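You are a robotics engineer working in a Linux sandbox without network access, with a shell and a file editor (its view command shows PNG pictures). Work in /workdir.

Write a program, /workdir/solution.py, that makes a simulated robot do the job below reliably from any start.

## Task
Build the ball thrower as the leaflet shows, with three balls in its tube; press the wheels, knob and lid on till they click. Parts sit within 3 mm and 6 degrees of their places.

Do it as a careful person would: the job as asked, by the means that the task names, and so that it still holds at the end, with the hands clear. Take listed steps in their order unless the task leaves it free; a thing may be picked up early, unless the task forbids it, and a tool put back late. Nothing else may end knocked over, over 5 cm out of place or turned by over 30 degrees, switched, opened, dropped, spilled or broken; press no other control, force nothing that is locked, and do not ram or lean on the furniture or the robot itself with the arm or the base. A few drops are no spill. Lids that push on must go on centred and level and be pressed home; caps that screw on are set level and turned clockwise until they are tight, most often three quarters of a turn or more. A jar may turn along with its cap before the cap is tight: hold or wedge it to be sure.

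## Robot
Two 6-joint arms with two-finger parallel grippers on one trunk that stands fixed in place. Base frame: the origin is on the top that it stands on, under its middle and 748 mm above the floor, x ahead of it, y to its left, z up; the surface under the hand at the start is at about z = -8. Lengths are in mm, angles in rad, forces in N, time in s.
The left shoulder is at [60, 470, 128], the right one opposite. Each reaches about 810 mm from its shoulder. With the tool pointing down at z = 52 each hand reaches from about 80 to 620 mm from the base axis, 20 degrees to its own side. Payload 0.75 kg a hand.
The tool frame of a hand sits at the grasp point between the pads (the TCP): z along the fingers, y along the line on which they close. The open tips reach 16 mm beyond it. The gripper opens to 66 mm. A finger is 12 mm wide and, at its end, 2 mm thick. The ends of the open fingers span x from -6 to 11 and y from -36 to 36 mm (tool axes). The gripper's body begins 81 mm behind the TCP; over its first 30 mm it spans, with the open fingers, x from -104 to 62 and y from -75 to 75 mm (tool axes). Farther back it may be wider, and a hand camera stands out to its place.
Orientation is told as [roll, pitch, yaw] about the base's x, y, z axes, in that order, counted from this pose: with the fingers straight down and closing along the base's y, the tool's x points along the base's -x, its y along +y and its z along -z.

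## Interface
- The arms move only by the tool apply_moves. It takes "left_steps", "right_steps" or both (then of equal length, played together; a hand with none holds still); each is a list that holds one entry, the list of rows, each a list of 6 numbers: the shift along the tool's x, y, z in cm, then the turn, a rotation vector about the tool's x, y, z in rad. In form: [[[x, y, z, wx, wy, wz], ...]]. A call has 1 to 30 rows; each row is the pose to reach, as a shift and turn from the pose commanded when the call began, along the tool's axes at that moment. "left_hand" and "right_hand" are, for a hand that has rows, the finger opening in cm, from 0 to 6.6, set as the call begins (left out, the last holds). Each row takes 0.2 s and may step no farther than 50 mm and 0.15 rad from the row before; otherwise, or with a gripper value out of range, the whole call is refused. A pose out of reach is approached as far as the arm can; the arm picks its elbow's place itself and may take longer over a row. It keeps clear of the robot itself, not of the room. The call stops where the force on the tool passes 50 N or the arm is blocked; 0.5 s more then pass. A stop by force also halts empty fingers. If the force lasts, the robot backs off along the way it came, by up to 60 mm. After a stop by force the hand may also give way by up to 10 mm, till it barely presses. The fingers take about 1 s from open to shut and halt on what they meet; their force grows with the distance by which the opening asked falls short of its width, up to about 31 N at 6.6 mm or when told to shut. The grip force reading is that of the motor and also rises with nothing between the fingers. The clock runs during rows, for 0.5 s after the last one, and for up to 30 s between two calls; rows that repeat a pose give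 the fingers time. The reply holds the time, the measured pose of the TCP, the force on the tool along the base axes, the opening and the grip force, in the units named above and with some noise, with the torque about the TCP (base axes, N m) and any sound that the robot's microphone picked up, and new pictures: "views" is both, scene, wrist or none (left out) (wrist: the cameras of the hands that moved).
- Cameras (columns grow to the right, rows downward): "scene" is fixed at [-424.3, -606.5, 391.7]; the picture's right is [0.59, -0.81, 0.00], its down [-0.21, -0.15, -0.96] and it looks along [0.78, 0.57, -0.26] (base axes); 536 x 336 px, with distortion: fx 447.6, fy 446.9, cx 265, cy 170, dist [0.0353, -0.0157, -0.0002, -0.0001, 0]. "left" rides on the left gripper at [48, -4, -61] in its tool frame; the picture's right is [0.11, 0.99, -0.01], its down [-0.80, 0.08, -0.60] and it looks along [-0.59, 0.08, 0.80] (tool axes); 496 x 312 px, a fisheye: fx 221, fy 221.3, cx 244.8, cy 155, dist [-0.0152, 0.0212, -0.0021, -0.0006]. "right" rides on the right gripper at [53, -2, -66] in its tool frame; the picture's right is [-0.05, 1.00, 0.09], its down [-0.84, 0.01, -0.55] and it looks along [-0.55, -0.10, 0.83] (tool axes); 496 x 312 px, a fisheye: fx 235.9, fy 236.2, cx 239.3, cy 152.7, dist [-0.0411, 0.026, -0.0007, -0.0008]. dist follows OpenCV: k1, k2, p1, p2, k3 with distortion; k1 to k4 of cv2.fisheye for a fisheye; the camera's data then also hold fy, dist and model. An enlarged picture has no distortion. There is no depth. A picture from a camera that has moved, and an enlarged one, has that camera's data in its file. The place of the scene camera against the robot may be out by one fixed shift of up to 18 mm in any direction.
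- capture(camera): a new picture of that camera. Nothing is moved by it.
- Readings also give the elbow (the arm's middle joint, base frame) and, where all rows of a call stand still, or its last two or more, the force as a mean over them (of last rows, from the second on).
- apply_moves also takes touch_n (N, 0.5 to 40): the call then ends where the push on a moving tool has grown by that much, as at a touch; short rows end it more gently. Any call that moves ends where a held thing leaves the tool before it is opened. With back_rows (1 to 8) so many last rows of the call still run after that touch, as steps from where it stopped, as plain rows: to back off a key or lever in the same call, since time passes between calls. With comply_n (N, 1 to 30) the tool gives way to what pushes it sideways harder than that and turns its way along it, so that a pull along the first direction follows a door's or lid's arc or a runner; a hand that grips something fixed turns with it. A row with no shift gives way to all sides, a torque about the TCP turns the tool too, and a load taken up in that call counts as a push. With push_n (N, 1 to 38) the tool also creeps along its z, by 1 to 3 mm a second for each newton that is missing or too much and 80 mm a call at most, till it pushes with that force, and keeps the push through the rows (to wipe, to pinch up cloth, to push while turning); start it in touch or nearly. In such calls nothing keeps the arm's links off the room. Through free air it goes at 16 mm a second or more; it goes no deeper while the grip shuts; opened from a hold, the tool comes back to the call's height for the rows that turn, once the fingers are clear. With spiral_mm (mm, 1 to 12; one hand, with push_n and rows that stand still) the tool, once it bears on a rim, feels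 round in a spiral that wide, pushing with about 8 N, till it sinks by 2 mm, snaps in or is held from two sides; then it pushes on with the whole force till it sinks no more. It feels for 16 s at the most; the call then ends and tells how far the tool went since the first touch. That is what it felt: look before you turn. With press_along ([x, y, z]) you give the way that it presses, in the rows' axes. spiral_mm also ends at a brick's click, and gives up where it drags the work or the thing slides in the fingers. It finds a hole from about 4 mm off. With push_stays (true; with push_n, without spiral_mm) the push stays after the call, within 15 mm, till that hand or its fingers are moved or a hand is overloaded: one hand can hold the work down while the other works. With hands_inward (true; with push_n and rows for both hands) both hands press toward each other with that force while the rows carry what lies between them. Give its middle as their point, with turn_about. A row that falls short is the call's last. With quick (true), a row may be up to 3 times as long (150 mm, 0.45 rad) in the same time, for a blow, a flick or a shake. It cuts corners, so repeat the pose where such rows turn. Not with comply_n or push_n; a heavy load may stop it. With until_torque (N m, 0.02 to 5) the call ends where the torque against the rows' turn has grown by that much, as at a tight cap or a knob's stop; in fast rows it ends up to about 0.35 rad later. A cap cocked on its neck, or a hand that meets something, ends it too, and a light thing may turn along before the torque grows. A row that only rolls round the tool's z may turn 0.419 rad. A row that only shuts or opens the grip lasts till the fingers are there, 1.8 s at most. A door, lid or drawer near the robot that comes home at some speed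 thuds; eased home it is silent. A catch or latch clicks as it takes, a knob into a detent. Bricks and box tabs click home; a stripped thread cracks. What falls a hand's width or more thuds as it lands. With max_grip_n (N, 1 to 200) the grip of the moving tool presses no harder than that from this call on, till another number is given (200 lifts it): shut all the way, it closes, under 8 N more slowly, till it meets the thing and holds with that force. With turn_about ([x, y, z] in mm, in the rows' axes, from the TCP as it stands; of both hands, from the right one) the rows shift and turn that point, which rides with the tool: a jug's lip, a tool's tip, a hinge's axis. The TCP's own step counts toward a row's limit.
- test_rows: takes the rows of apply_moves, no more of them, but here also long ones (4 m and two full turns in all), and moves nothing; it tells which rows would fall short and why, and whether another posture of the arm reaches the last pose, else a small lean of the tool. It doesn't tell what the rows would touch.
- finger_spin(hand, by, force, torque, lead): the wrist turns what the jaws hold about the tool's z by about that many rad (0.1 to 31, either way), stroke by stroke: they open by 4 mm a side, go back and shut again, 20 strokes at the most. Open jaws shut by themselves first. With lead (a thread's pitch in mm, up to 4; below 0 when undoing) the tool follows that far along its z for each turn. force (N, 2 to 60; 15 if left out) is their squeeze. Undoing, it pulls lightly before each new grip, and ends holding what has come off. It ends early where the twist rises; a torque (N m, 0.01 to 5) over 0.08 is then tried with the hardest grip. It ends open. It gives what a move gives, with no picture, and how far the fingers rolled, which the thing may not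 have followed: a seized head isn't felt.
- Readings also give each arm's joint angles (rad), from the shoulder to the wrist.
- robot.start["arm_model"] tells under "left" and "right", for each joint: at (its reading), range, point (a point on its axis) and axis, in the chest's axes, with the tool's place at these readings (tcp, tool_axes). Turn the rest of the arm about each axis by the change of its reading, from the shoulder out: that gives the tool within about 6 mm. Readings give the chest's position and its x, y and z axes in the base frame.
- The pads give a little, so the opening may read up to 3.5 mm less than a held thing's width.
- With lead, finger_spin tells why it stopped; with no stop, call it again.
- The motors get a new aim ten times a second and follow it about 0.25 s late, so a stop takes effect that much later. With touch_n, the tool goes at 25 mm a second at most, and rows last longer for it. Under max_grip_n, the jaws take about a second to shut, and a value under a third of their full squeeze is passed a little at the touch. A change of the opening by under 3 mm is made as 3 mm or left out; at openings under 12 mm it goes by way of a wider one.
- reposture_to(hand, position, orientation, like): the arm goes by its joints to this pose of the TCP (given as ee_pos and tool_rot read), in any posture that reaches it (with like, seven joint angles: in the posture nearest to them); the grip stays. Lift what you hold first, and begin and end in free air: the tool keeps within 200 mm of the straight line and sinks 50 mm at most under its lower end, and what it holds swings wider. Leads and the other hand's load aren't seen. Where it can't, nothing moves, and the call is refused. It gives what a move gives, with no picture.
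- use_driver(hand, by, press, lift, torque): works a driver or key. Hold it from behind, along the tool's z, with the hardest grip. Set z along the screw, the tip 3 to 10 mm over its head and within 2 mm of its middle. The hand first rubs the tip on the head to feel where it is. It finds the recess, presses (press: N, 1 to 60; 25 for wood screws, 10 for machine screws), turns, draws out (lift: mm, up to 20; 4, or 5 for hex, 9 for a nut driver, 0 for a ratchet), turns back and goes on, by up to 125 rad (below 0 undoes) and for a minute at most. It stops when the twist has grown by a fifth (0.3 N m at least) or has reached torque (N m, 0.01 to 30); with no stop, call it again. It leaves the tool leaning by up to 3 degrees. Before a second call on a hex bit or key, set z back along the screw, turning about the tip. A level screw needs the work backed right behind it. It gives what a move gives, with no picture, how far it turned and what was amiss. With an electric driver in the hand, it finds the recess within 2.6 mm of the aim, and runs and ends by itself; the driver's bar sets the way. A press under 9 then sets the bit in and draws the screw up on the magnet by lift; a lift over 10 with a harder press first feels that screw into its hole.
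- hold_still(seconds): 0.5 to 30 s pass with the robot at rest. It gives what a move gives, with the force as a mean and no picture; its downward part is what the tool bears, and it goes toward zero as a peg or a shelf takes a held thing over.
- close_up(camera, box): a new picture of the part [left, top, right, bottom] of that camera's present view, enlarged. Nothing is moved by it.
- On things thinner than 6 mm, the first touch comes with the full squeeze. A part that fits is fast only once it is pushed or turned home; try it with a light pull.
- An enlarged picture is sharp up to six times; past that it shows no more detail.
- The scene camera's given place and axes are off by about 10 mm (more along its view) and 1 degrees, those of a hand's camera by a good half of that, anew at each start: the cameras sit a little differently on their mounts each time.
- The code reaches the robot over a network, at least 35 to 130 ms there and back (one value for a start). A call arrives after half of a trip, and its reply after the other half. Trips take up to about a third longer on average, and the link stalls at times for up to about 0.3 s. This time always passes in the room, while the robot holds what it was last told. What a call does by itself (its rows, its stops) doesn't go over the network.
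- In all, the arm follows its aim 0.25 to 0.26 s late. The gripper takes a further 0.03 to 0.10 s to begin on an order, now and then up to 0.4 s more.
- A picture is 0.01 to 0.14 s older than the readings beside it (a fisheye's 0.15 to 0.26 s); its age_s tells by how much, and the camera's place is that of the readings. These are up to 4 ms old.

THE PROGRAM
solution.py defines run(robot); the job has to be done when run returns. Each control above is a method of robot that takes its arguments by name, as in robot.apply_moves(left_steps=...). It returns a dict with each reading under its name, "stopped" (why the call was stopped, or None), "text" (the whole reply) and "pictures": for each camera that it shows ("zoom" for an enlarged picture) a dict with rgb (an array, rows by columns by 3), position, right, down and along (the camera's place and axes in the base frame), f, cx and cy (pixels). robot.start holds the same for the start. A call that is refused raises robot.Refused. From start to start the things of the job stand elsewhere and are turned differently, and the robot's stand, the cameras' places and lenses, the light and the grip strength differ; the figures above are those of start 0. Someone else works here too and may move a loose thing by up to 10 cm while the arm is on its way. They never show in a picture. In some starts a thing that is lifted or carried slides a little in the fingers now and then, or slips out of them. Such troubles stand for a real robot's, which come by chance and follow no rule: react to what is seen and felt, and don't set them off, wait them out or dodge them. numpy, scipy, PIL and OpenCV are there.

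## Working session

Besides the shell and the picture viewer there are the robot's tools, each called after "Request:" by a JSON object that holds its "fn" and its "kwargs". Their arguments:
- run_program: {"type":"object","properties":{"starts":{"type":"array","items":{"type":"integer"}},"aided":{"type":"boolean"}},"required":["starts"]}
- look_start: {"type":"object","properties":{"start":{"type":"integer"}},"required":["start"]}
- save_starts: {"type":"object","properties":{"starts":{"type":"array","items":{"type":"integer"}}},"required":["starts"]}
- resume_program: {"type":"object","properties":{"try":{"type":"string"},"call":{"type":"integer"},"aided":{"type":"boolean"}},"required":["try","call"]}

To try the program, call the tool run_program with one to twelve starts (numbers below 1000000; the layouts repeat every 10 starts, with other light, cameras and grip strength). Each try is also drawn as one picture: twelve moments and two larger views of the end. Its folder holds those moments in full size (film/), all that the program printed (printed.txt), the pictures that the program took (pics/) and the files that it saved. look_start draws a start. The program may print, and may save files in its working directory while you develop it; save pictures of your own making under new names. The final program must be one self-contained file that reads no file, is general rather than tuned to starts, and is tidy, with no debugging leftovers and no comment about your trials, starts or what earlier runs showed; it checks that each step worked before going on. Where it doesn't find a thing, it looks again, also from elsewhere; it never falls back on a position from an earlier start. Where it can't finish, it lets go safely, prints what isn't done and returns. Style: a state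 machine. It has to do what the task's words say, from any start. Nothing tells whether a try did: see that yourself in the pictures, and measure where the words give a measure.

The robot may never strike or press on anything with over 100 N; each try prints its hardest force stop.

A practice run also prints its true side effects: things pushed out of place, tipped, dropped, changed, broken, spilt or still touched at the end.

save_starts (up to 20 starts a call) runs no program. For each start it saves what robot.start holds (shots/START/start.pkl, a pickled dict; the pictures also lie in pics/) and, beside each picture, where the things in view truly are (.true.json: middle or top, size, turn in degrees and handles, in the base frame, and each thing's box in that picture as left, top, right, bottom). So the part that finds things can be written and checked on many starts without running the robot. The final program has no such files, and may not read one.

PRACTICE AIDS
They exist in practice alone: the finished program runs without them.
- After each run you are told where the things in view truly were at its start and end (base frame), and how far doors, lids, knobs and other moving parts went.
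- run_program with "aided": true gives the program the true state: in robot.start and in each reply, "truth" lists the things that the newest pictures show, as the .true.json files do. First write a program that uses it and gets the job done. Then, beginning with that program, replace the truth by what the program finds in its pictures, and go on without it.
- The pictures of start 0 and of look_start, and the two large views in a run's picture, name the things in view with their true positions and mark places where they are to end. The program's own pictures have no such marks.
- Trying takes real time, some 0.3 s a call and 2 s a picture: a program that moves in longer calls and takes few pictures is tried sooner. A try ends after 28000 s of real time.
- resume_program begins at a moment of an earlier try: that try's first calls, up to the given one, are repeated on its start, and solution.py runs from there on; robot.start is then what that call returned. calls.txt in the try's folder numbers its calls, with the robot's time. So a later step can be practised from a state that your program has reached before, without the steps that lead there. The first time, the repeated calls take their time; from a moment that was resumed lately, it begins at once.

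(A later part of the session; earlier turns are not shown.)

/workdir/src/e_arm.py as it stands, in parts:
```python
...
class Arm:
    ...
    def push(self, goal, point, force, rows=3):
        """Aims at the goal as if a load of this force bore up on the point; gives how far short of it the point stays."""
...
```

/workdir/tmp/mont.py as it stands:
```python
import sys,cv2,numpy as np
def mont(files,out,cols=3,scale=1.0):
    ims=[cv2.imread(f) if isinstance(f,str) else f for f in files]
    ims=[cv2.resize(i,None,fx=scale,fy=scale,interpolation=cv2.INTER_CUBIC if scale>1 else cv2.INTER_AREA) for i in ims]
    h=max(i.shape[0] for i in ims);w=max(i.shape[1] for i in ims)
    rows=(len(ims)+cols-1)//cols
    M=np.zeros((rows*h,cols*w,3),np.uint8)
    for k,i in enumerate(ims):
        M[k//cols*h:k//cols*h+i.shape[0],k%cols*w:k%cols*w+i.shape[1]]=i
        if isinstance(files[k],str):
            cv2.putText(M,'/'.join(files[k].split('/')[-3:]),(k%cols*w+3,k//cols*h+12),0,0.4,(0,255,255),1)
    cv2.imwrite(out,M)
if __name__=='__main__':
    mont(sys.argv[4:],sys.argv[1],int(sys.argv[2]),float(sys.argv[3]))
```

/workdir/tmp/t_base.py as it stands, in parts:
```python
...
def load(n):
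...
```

```bash
cd /workdir && cat > tmp/sq.sh <<'EOF'
#!/bin/sh
sed -E 's/ +/ /g; s/\[ /[/g; s/ \]/]/g; s/\. / /g; s/\.\]/]/g; s/-0 /0 /g; s/, /,/g; s/ 0\./ ./g; s/-0\./-./g'
EOF
chmod +x tmp/sq.sh; grep -v '^\[' runs/009_start28/log.txt | grep -v '^look\|^at\|^in\|^hov' | tmp/sq.sh | head -120
```

```text
True 1.0348849390123647 -2.8841215981936634
== chute left cost 1.1 lean .00
grip 34.6 35.2 32.2 [1.6 -.6 1.8 1.5 -1 -4.8]
low held [-.1 .1 0 -3.1 -.3 -.2] .93 198 seat [-.3 -1.1 -.2 1.6 5.1 2] .91 205 off [-1.1 -.6 16.1 -3.1 2.5 -.4]
try 3 False [5.7 .8 10.9 -6.8 -2.3 1.9] short 6.7 [5 .1 10] [-.3,-.5,11.1]
try 2 False [-2.2 -2.2 9.9 -5.9 2.8 2] short 6.6 [-2.2 -2.2 9.9] [-1.4,2.4,7.2]
try 1 False [-.3 1.5 10 5.2 3.4 2.8] short 6.3 [-.2 -.5 9.6] [-1.0,2.4,5.2]
try 0 True [-.2 -.3 10.6 -.8 -10.1 -12.2] short 6.5 [1.2 -2.8 9.8] [-1.1,1.6,6.1]
try 0 False [1.5 -.1 10.1 -9.9 12.3 14.1] short -.4 [-.5 1.7 2.9] [0.7,1.1,1.1]
push 0 [-.3 1.8 1.8 3.6 7.3 -3.7] [2.3,-.9,0.9] [] []
push 3 [-.4 1.5 1.1 3.3 4.4 -3.6] [2.3,-2.0,3.2] [] []
done held [0.6 .4 -.3 -5.5 -5.8 -2.5] .97 149 seat [-.3 -.7 -.2 4 6 3.1] .83 348 off [-.8 .6 1.4 3.4 6.5 -.8]
== motor right cost .6 lean .00
grip 34.0 36.2 33.0 [-.3 .2 1.2 -1.7 -.6 3.9]
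low held [0 .1 .1 -1 .4 -0] .74 167 seat [1.4 .2 -.1 .3 -4.6 -.2] .73 162 off [-.8 -.3 23 1.5 -.5 0]
try 3 False [0.9 2.3 20.7 -.4 -7.3 2] short 5.9 [2.3 4.2 18.5] [-1.2,-.2,8.3]
try 2 True [-2 -.3 21.4 6.8 8.8 .8] short 1.9 [0.8 .3 14.5] [0.9,-.9,-1.5]
push 0 [0.8 .3 3.4 2 -8 -7.4] [-1.8,-4.5,1.0] [] []
push 3 [0.5 .3 .3 -.5 -6.9 1.2] [-1.5,-2.5,-.7] [] []
done held [1.7 0 .5 5.5 39.2 0] .60 90 seat [1.2 .6 .1 .4 -5 -.7] .80 214 off [-1.2 .1 -.3 -3.2 34 -0]
== motor right cost .6 lean .00
grip 34.0 36.2 33.5 [0.4 0 -.3 -2.8 -1.3 4.1]
low held [0 0 0 .5 -.3 -0] .72 163 seat [0.6 .7 -.8 -10.2 -4.7 -.9] .64 159 off [-3 1.2 25.3 5.1 .3 0]
try 3 False [-.3 -1.9 21.2 -.4 -.3 4.1] short 3.8 [-.9 -1.2 16.4] [0.1,1.8,0.9]
try 2 True [-1.6 1.4 19.9 -1.5 1.9 2.4] short -.2 [-.9 .6 12.4] [-.1,-.1,0.2]
push 0 [-.6 .6 0 3.4 .4 1.9] [0.8,-.5,5.5] [] []
push 3 [-.5 .6 0 3.4 .4 2] [0.6,-2.8,3.5] [] []
done held [-1.3 .5 .9 5.1 -28.5 0] .76 111 seat [0.5 .6 -.7 -10.8 -10.4 1.1] .81 259 off [-1.4 .6 -.7 8.6 32.8 -.3]
== wheel right cost 1.1 lean .00
grip 56.6 58.0 32.7 [-.6 .4 -1.3 -.8 3.5 -1.7]
low held [0 0 0 -.3 .5 0] .96 178 seat [1.5 1.5 .4 -5.4 -11.4 -5.2] .94 120 off [-.6 -.3 20.5 -.2 7 -0]
try 3 False [0.4 3.5 22.6 5.9 -3.9 -4.7] short 4.3 [1.1 3.3 16.4] [0.6,1.1,10.4]
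try 2 True [2 -.6 18.1 2.4 -2 4.1] short 1.3 [0.6 -.9 13.3] [2.8,4.4,-.9]
push 0 [0.5 .1 4.9 3 -3.7 -3.5] [0.4,0.6,1.2] [] []
push 3 [0.3 -.5 1.2 -3.5 -.6 -3.9] [-.6,-2.5,-.3] [] []
push 8 [0.1 -.6 .7 -3.5 -.6 -4.1] [2.4,3.0,10.6] [] []
push 14 [0.3 -.7 .6 -1.8 1.6 -4] [1.3,2.0,15.6] [] []
push 20 [0.2 -.8 .5 -1.8 2.5 -2] [0.6,-.1,17.6] [] []
push 26 [-.2 -1.1 -.4 -1.9 2.6 -4.2] [2.3,0.9,20.6] ['heard: snap'] []
done held [0 .2 .2 -.9 5.7 -0] .97 114 seat [1.2 1.1 .4 -3.1 -4.7 -.8] .89 133 off [-.1 -.5 -.5 -3.7 2.4 -0]
== wheel right cost 1.2 lean .00
grip 57.2 58.0 33.4 [-.3 .9 .1 -.4 .3 1.3]
low held [0 0 0 .2 -.8 -0] .95 172 seat [0.6 .8 -.6 .4 -1.8 1.2] .85 208 off [-2.1 .9 25.1 10.2 -2.2 0]
try 3 False [-.5 2.6 18.3 -3.6 19.9 -1.5] short 4.5 [-.3 3.5 16.6] [-.4,-.8,11.8]
try 2 True [1.8 .1 19.5 3.4 -.5 1.4] short 2.3 [0.9 1.3 14.4] [0.3,1.6,1.9]
try 1 False [1.6 -.5 18.8 -2.3 8.1 -9.3] short .7 [0.4 .9 12.8] [0.0,0.1,1.1]
push 0 [0.1 .5 1.2 4.4 -4.7 -1] [0.4,0.5,1.4] [] []
push 3 [0.1 .5 1 4.6 -5.8 .9] [-.2,0.1,6.1] [] []
push 8 [0.2 .6 1 4.7 -5.8 .9] [0.5,-.5,7.7] [] []
push 14 [0.2 .7 1 5.6 -3.7 5] [-.1,-1.8,13.4] [] []
push 20 [0.3 .7 .9 5.5 -3.7 3] [0.5,1.0,20.0] [] []
push 26 [0.3 .6 .8 4.4 -3.8 1] [0.6,-.2,23.1] [] []
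push 32 [0.6 .1 -.2 3.2 -2 .8] [0.0,-.9,26.6] ['heard: snap'] []
done held [0.3 .2 .1 .3 -2.6 -0] .95 116 seat [0.5 .6 -.5 .7 -3.7 1.6] .86 254 off [0.3 .7 -.3 -.2 -3.1 -0]
== ramp right cost 1.3 lean .12
grip 40.5 40.9 33.2 [-.5 .9 .2 -1 2.7 3.2]
low held [0 0 0 -.3 -.2 -0] .84 137 seat [0.8 .2 0 -9 1.1 -.7] .97 128 off [0 .7 16.8 11.3 -.2 2.5]
try 3 False [2.9 -3 11.6 -10.8 7.7 -5.5] short 4.6 [2.6 -3.2 8.4] [-1.2,-.5,12.6]
try 2 False [1 -2.4 12.1 9.3 1.8 -6.6] short 4.0 [0.9 .1 7.8] [-.2,-1.1,7.0]
try 1 False [-.9 -1.5 9.4 -6.7 -1.9 -2.2] short 3.4 [-.5 -.5 7.2] [0.8,-.9,5.1]
try 0 True [0.3 0 11.7 7 6.2 -3.7] short 4.3 [0.3 1.1 8.1] [0.6,-.8,2.7]
try 0 True [-.2 -.1 11.2 -2.6 3.6 -2.6] short 4.4 [-.2 1.5 8.2] [-1.1,-.5,7.6]
try 0 False [-.5 -.5 10.6 -3.4 -2.4 1.9] short 1.3 [-.1 -1 5.1] [0.2,0.7,0.7]
push 0 [-.1 -.8 2 3.1 -4.8 -.9] [-.5,-.3,0.2] [] []
push 3 [-.2 -1.3 -.1 -1.7 -3.3 1] [-.3,-3.0,1.5] [] []
done held [-.3 .8 .4 1.5 -11.9 4.5] 1.00 70 seat [0.4 .4 0 -3.9 -.5 -3.7] .72 185 off [-.4 -1 -.5 10.1 -6 -4]
== guard right cost .6 lean .00
grip 30.2 31.0 32.5 [0 .1 .6 5.3 .9 .9]
low held [0.1 -.1 0 1.5 .6 .4] .96 89 seat [1 1 0 -6.6 -4.6 -3.1] .88 115 off [-.6 .4 16.9 .4 .9 3.3]
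try 3 False [-2.2 .7 12.4 -12.6 11.6 -.5] short 4.2 [-1.5 1.6 10] [-.7,-2.0,4.3]
try 2 True [1.5 -1 14.5 7 -3.1 -.7] short 4.4 [2 -.3 10.3] [-.1,1.1,-.2]
try 1 False [-1.7 -3.6 11.2 -9.5 4.2 -2.9] short 4.5 [-1.6 -3.1 10.3] [1.3,3.6,2.7]
try 0 True [0.3 0 13.7 -1 -1 -.3] short 4.3 [1.3 1.8 10.1] [0.9,1.2,10.3]
try 0 True [-.1 .3 12.8 2.8 .4 8.4] short 4.0 [0.7 3.1 9.8] [1.8,3.9,2.0]
try 0 False [0.9 .7 14.4 3.9 -3.6 1.6] short .1 [1.6 -.4 6] [-.2,-.8,-.1]
push 0 [1.7 -.3 .8 -.8 -2.3 3.2] [0.6,-.9,0.6] [] []
push 3 [1.1 -1.2 -1.2 -4.4 1.2 2] [1.9,0.2,2.1] [] []
done held [1.7 -.1 -.1 -1.6 -2.8 .9] .99 69 seat [1.5 1.2 0 -3.3 -5.4 -.9] .89 152 off [-1.1 -1.6 -1.1 -6.8 2.4 -.3]
== knob left cost 1.4 lean .00
grip 27.7 29.0 32.8 [1 .2 1 -1.4 -1.8 .9]
low held [0.1 0 -.1 -.7 -1.8 -0] .89 42 seat [0 -1 -.3 -2.7 -.4 -.1] .85 135 off [-.6 -.3 17 -1.5 2.3 -0]
try 3 True [-.8 3.2 13.7 3 5.7 2.2] short 5.7 [0.3 .9 12.1] [0.8,-1.0,9.6]
try 2 True [2 -.4 12.9 4.2 .4 -5] short 1.5 [0.6 .3 7.9] [0.0,-2.3,0.6]
push 0 [0.3 .5 1.2 4.8 -4.9 -4.4] [-.1,-.9,6.4] [] []
push 3 [0.4 .5 1.1 1.6 -6.5 -2.3] [0.3,-3.0,11.9] [] []
push 8 [0.3 .5 1 .8 -4.4 -4.2] [-.3,-2.3,13.5] [] []
push 14 [0.3 .6 1 -.5 -6.3 -6.2] [0.1,-4.0,17.5] [] []
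push 20 [0.3 .6 1 -.5 -6.3 -6.2] [0.3,-1.9,18.2] [] []
push 26 [0.2 .6 .9 -.1 -4.3 -2.2] [-1.2,-.3,22.2] [] []
push 32 [-.1 .1 .1 -3.1 -4 -4.1] [1.3,-6.0,26.3] ['heard: snap'] []
done held [0 .3 -.3 2.1 -22.1 -0] 1.00 26 seat [0 -.9 .3 -1.9 .3 -.1] .83 181 off [0.3 -.3 -.1 -35.6 -.3 0]
== battery left cost .9 lean .12
grip 49.4 49.7 32.8 [-.5 .5 1.2 -3.7 -1 5]
low held [0 0 0 -.3 .5 -.7] .53 45 seat [-.7 0 -.2 1.1 9.5 1.8] .84 172 off [0.2 -.9 16.8 -2.3 -8.1 0]
try 3 False [-2.3 2.4 14.3 -.7 4.7 3.1] short 1.2 [-2.3 2.2 6.5] [4.5,-5.8,2.8]
push 0 [-2.4 2.3 -.2 11.9 6.8 4] [1.1,0.6,1.4] [] []
push 3 [-2.4 2.3 -.2 11.9 6.8 4] [1.8,0.1,2.8] [] []
done held [1 .1 .4 1.9 7.6 -8.4] .68 34 seat [-2.6 1.8 0 4.3 2.8 8.9] .76 194 off [-1.3 .3 -.6 4.8 15.4 3.7]
== tube left cost .6 lean .12
grip 49.8 50.7 32.9 [-1.1 -1 -.6 4.9 6.3 -1.9]
low held [0.1 -.2 0 3.3 1.5 -0] .62 59 seat [-1.7 2.4 1 .4 .5 8.8] .72 140 off [-.7 -1 23.1 -2.6 5.8 0]
try 3 False [3 -1 21.4 -5.8 -1.6 1.9] short 5.6 [2.9 -.7 18.2] [0.3,-1.0,4.8]
try 2 True [-2.2 0 19.9 5.2 -.7 1.7] short 4.4 [-2.3 1 17] [1.1,-.6,3.4]
try 1 False [-.5 -1 20.5 3.4 7.9 .3] short 5.1 [-.6 -1.2 17.7] [1.7,-3.0,4.9]
try 0 True [-.2 -.2 19.6 3 -4.8 -4.9] short 5.1 [0.1 -.9 17.7] [0.4,-2.2,3.8]
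try 0 True [0.1 .4 21.2 .7 -6.6 .1] short 5.1 [1.1 .2 17.7] [0.8,-1.4,4.4]
try 0 False [-1.3 -.4 20.5 -3.8 2.4 -3.4] short 5.6 [-1.7 -2.6 18.2] [2.1,-1.1,5.5]
push 0 [2.9 -5.3 17.7 -34.8 -21.2 -2.2] [0.0,1.0,20.9] [] []
push 3 [3.8 -6.1 17.8 -37.5 -25.8 .2] [-1.5,1.0,25.9] [] []
done held [8.7 -2 .1 1.1 82.5 .1] .24 22 seat [-1.7 2.6 1.6 2.6 .8 9.2] .81 147 off [-5.9 1.5 14.4 48 50.1 .1]
== ball left cost 3.0 lean .12
grip 34.8 41.4 33.1 [-1.2 .5 -.6 1.2 5 3]
low held [-.2 .1 .3 0 1.7 -0] .59 24 seat [-1.5 2.9 1.4 1.2 1.8 9.9] .81 146 off [-.4 -.5 18.2 3.2 4.2 -0]
try 0 False [-.4 -.9 17.2 -.5 -7.3 -1.8] short .2 [-.2 -1.1 9.7] [1.8,-2.1,1.7]
push 0 [0.6 .6 0 5.8 -2.3 3.2] [1.3,-3.2,2.0] [] []
done held [3.8 4.5 .4 5.2 -13.4 -0] 1.00 19 seat [-2 1.9 1.5 3.8 1.1 9.9] .84 155 off [3.3 3.8 -122.4 -17.6 -5.4 -0]
== ball left cost 3.0 lean .12
grip 34.8 41.4 31.9 [-.5 .4 1.5 5.6 -3 3.9]
low held [0.4 .3 -.4 .4 -1.6 0] .47 20 seat [-2 3.1 1.1 -2 .7 11.7] .78 135 off [1.5 -.2 19.2 5.6 -.4 -0]
try 0 True [0.1 .3 16.6 -1.4 .5 -1.2] short .5 [0.3 .1 10] [1.1,-2.3,1.6]
```

```bash
cd /workdir
python3 tmp/mont.py tmp/m.png 3 0.66 $(for k in chute motor wheel ramp guard knob battery tube ball; do ls runs/009_start28/d*_low$k.jpg | head -1; done)
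```

```text
(no output)
```

View /workdir/tmp/m.png

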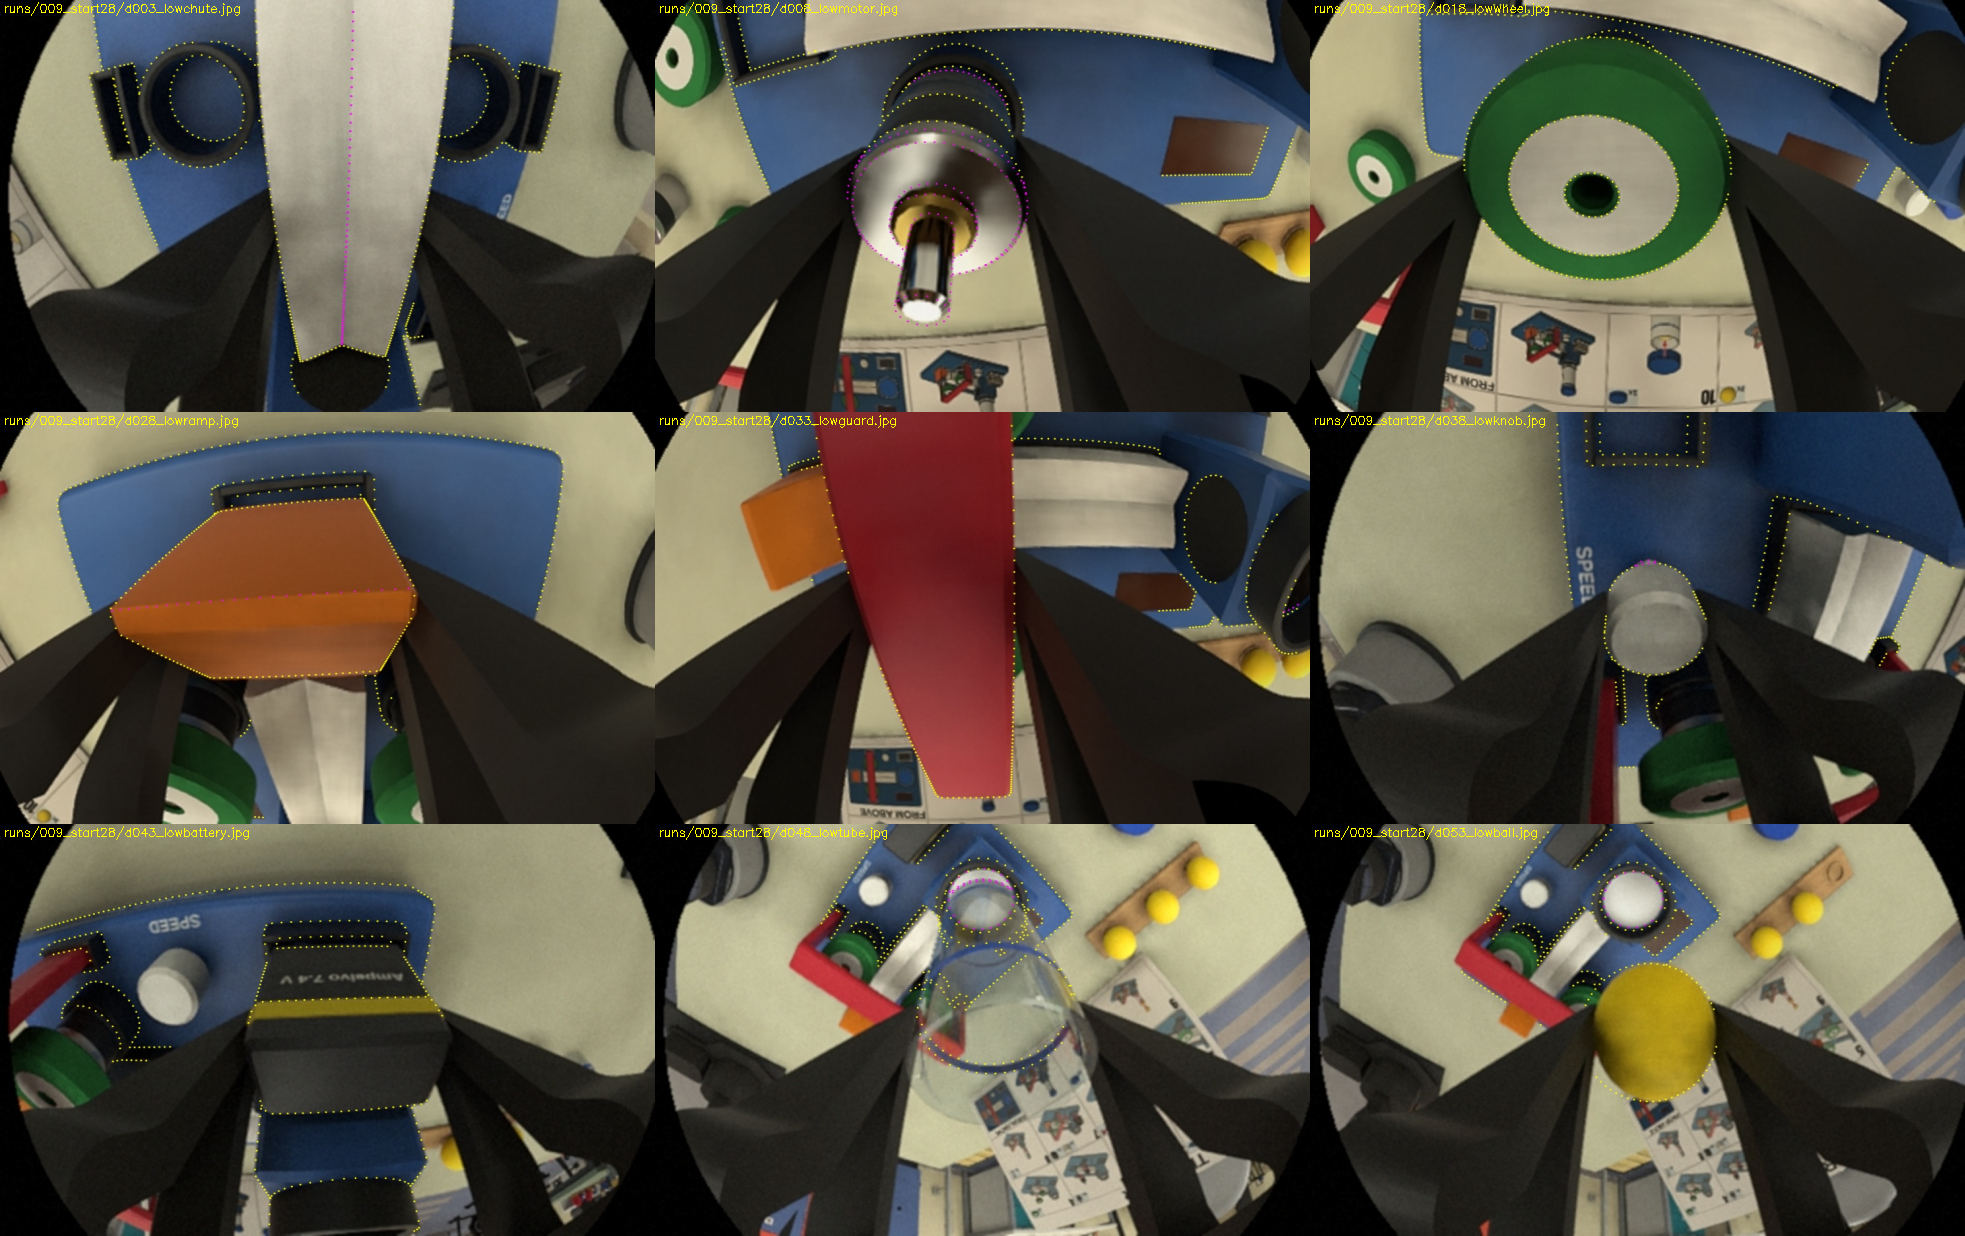

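```bash
cd /workdir && ls -la . src tmp && cat build.sh && wc -l src/*.py
```

```text
.:
total 104
drwxr-xr-x  8 agent agent  4096 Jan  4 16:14 .
drwxr-xr-x 22 root  root   4096 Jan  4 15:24 ..
-rwxr-xr-x  1 agent agent   197 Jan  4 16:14 build.sh
drwxr-xr-x  2 agent agent  4096 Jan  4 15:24 pics
drwxr-xr-x 24 agent agent  4096 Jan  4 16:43 runs
drwxr-xr-x 22 agent agent  4096 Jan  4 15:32 shots
-rw-r--r--  1 agent agent 61714 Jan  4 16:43 solution.py
drwxr-xr-x  2 agent agent  4096 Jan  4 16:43 src
drwxr-xr-x  3 agent agent  4096 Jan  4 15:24 start0
drwxr-xr-x  2 agent agent  4096 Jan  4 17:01 tmp

src:
total 76
drwxr-xr-x 2 agent agent  4096 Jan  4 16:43 .
drwxr-xr-x 8 agent agent  4096 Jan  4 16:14 ..
-rw-r--r-- 1 agent agent 10947 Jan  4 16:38 a_geom.py
-rw-r--r-- 1 agent agent  8996 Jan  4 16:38 b_vision.py
-rw-r--r-- 1 agent agent  7533 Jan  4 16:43 c_kit.py
-rw-r--r-- 1 agent agent  7199 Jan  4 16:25 d_kin.py
-rw-r--r-- 1 agent agent  5083 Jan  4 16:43 e_arm.py
-rw-r--r-- 1 agent agent  9313 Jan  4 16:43 f_find.py
-rw-r--r-- 1 agent agent  3646 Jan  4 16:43 g_plan.py
-rw-r--r-- 1 agent agent  3229 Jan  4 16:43 h_bench.py

tmp:
total 14532
drwxr-xr-x 2 agent agent    4096 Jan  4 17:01 .
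drwxr-xr-x 8 agent agent    4096 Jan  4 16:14 ..
-rw-r--r-- 1 agent agent    1228 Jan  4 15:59 B.pkl
-rw-r--r-- 1 agent agent    1134 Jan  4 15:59 B3.pkl
-rw-r--r-- 1 agent agent     363 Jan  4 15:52 F.pkl
-rw-r--r-- 1 agent agent    2373 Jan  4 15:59 basefit.py
-rw-r--r-- 1 agent agent    1400 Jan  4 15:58 basefit2.py
-rw-r--r-- 1 agent agent    1502 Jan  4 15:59 basefit3.py
-rw-r--r-- 1 agent agent    2906 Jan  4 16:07 cal.pkl
-rw-r--r-- 1 agent agent     845 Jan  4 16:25 cal10.pkl
-rw-r--r-- 1 agent agent     845 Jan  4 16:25 cal13.pkl
-rw-r--r-- 1 agent agent    1321 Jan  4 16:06 cal2.py
-rw-r--r-- 1 agent agent     845 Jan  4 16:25 cal20.pkl
-rw-r--r-- 1 agent agent     845 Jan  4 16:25 cal21.pkl
-rw-r--r-- 1 agent agent     845 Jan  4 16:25 cal22.pkl
-rw-r--r-- 1 agent agent     845 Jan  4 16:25 cal23.pkl
-rw-r--r-- 1 agent agent     845 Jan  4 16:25 cal25.pkl
-rw-r--r-- 1 agent agent     845 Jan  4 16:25 cal26.pkl
-rw-r--r-- 1 agent agent     845 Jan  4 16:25 cal27.pkl
-rw-r--r-- 1 agent agent     845 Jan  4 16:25 cal28.pkl
-rw-r--r-- 1 agent agent     845 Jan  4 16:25 cal29.pkl
-rw-r--r-- 1 agent agent     845 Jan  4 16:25 cal4.pkl
-rw-r--r-- 1 agent agent    2064 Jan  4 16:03 calib.py
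-rw-r--r-- 1 agent agent    4061 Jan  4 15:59 dev.py
-rw-r--r-- 1 agent agent    1466 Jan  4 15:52 fingerfit.py
-rw-r--r-- 1 agent agent    1476 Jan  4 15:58 fingerfit2.py
-rw-r--r-- 1 agent agent   12326 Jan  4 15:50 init.pkl
-rw-r--r-- 1 agent agent    1019 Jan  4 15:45 kin.py
-rw-r--r-- 1 agent agent    1147 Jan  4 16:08 label.py
-rw-r--r-- 1 agent agent     938 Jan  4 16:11 layouts.py
-rw-r--r-- 1 agent agent 2840398 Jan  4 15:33 lefts.png
-rw-r--r-- 1 agent agent 2930372 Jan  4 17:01 m.png
-rw-r--r-- 1 agent agent 2644621 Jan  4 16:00 meas.pkl
-rw-r--r-- 1 agent agent    1017 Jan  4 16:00 meas.py
-rw-r--r-- 1 agent agent     763 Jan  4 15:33 mont.py
-rw-r--r-- 1 agent agent    3723 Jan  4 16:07 partfit.py
-rw-r--r-- 1 agent agent    2755 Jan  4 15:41 plib.py
-rw-r--r-- 1 agent agent    1144 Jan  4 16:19 plot.py
-rw-r--r-- 1 agent agent     429 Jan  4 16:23 press.py
-rw-r--r-- 1 agent agent 2810160 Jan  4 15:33 rights.png
-rw-r--r-- 1 agent agent 3418734 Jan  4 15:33 scenes.png
-rw-r--r-- 1 agent agent     588 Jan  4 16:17 settle.py
-rw-r--r-- 1 agent agent     438 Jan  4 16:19 settle2.py
-rw-r--r-- 1 agent agent     770 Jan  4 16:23 settle3.py
-rw-r--r-- 1 agent agent     205 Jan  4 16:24 show.py
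-rwxr-xr-x 1 agent agent     121 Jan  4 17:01 sq.sh
-rw-r--r-- 1 agent agent     867 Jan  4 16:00 steps.py
-rw-r--r-- 1 agent agent     910 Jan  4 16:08 stiff.py
-rw-r--r-- 1 agent agent    2191 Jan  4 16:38 t_base.py
-rw-r--r-- 1 agent agent     737 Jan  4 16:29 t_hint.py
-rw-r--r-- 1 agent agent    1985 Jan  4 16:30 t_leaf.py
-rw-r--r-- 1 agent agent    1638 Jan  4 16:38 t_pal.py
-rw-r--r-- 1 agent agent    1766 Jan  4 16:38 t_parts.py
-rw-r--r-- 1 agent agent    5768 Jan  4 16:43 tail_exp.py
-rw-r--r-- 1 agent agent    1661 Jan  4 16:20 tail_step.py
-rw-r--r-- 1 agent agent    1552 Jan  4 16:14 tail_survey.py
#!/bin/sh
# usage: build.sh [tail files]   -> solution.py
cd /workdir && cat src/[a-y]_*.py "$@" > solution.py && python3 -c "import ast;ast.parse(open('solution.py').read())" && wc -l solution.py
  268 src/a_geom.py
  175 src/b_vision.py
  125 src/c_kit.py
  141 src/d_kin.py
  109 src/e_arm.py
  174 src/f_find.py
   83 src/g_plan.py
   69 src/h_bench.py
 1144 total
```

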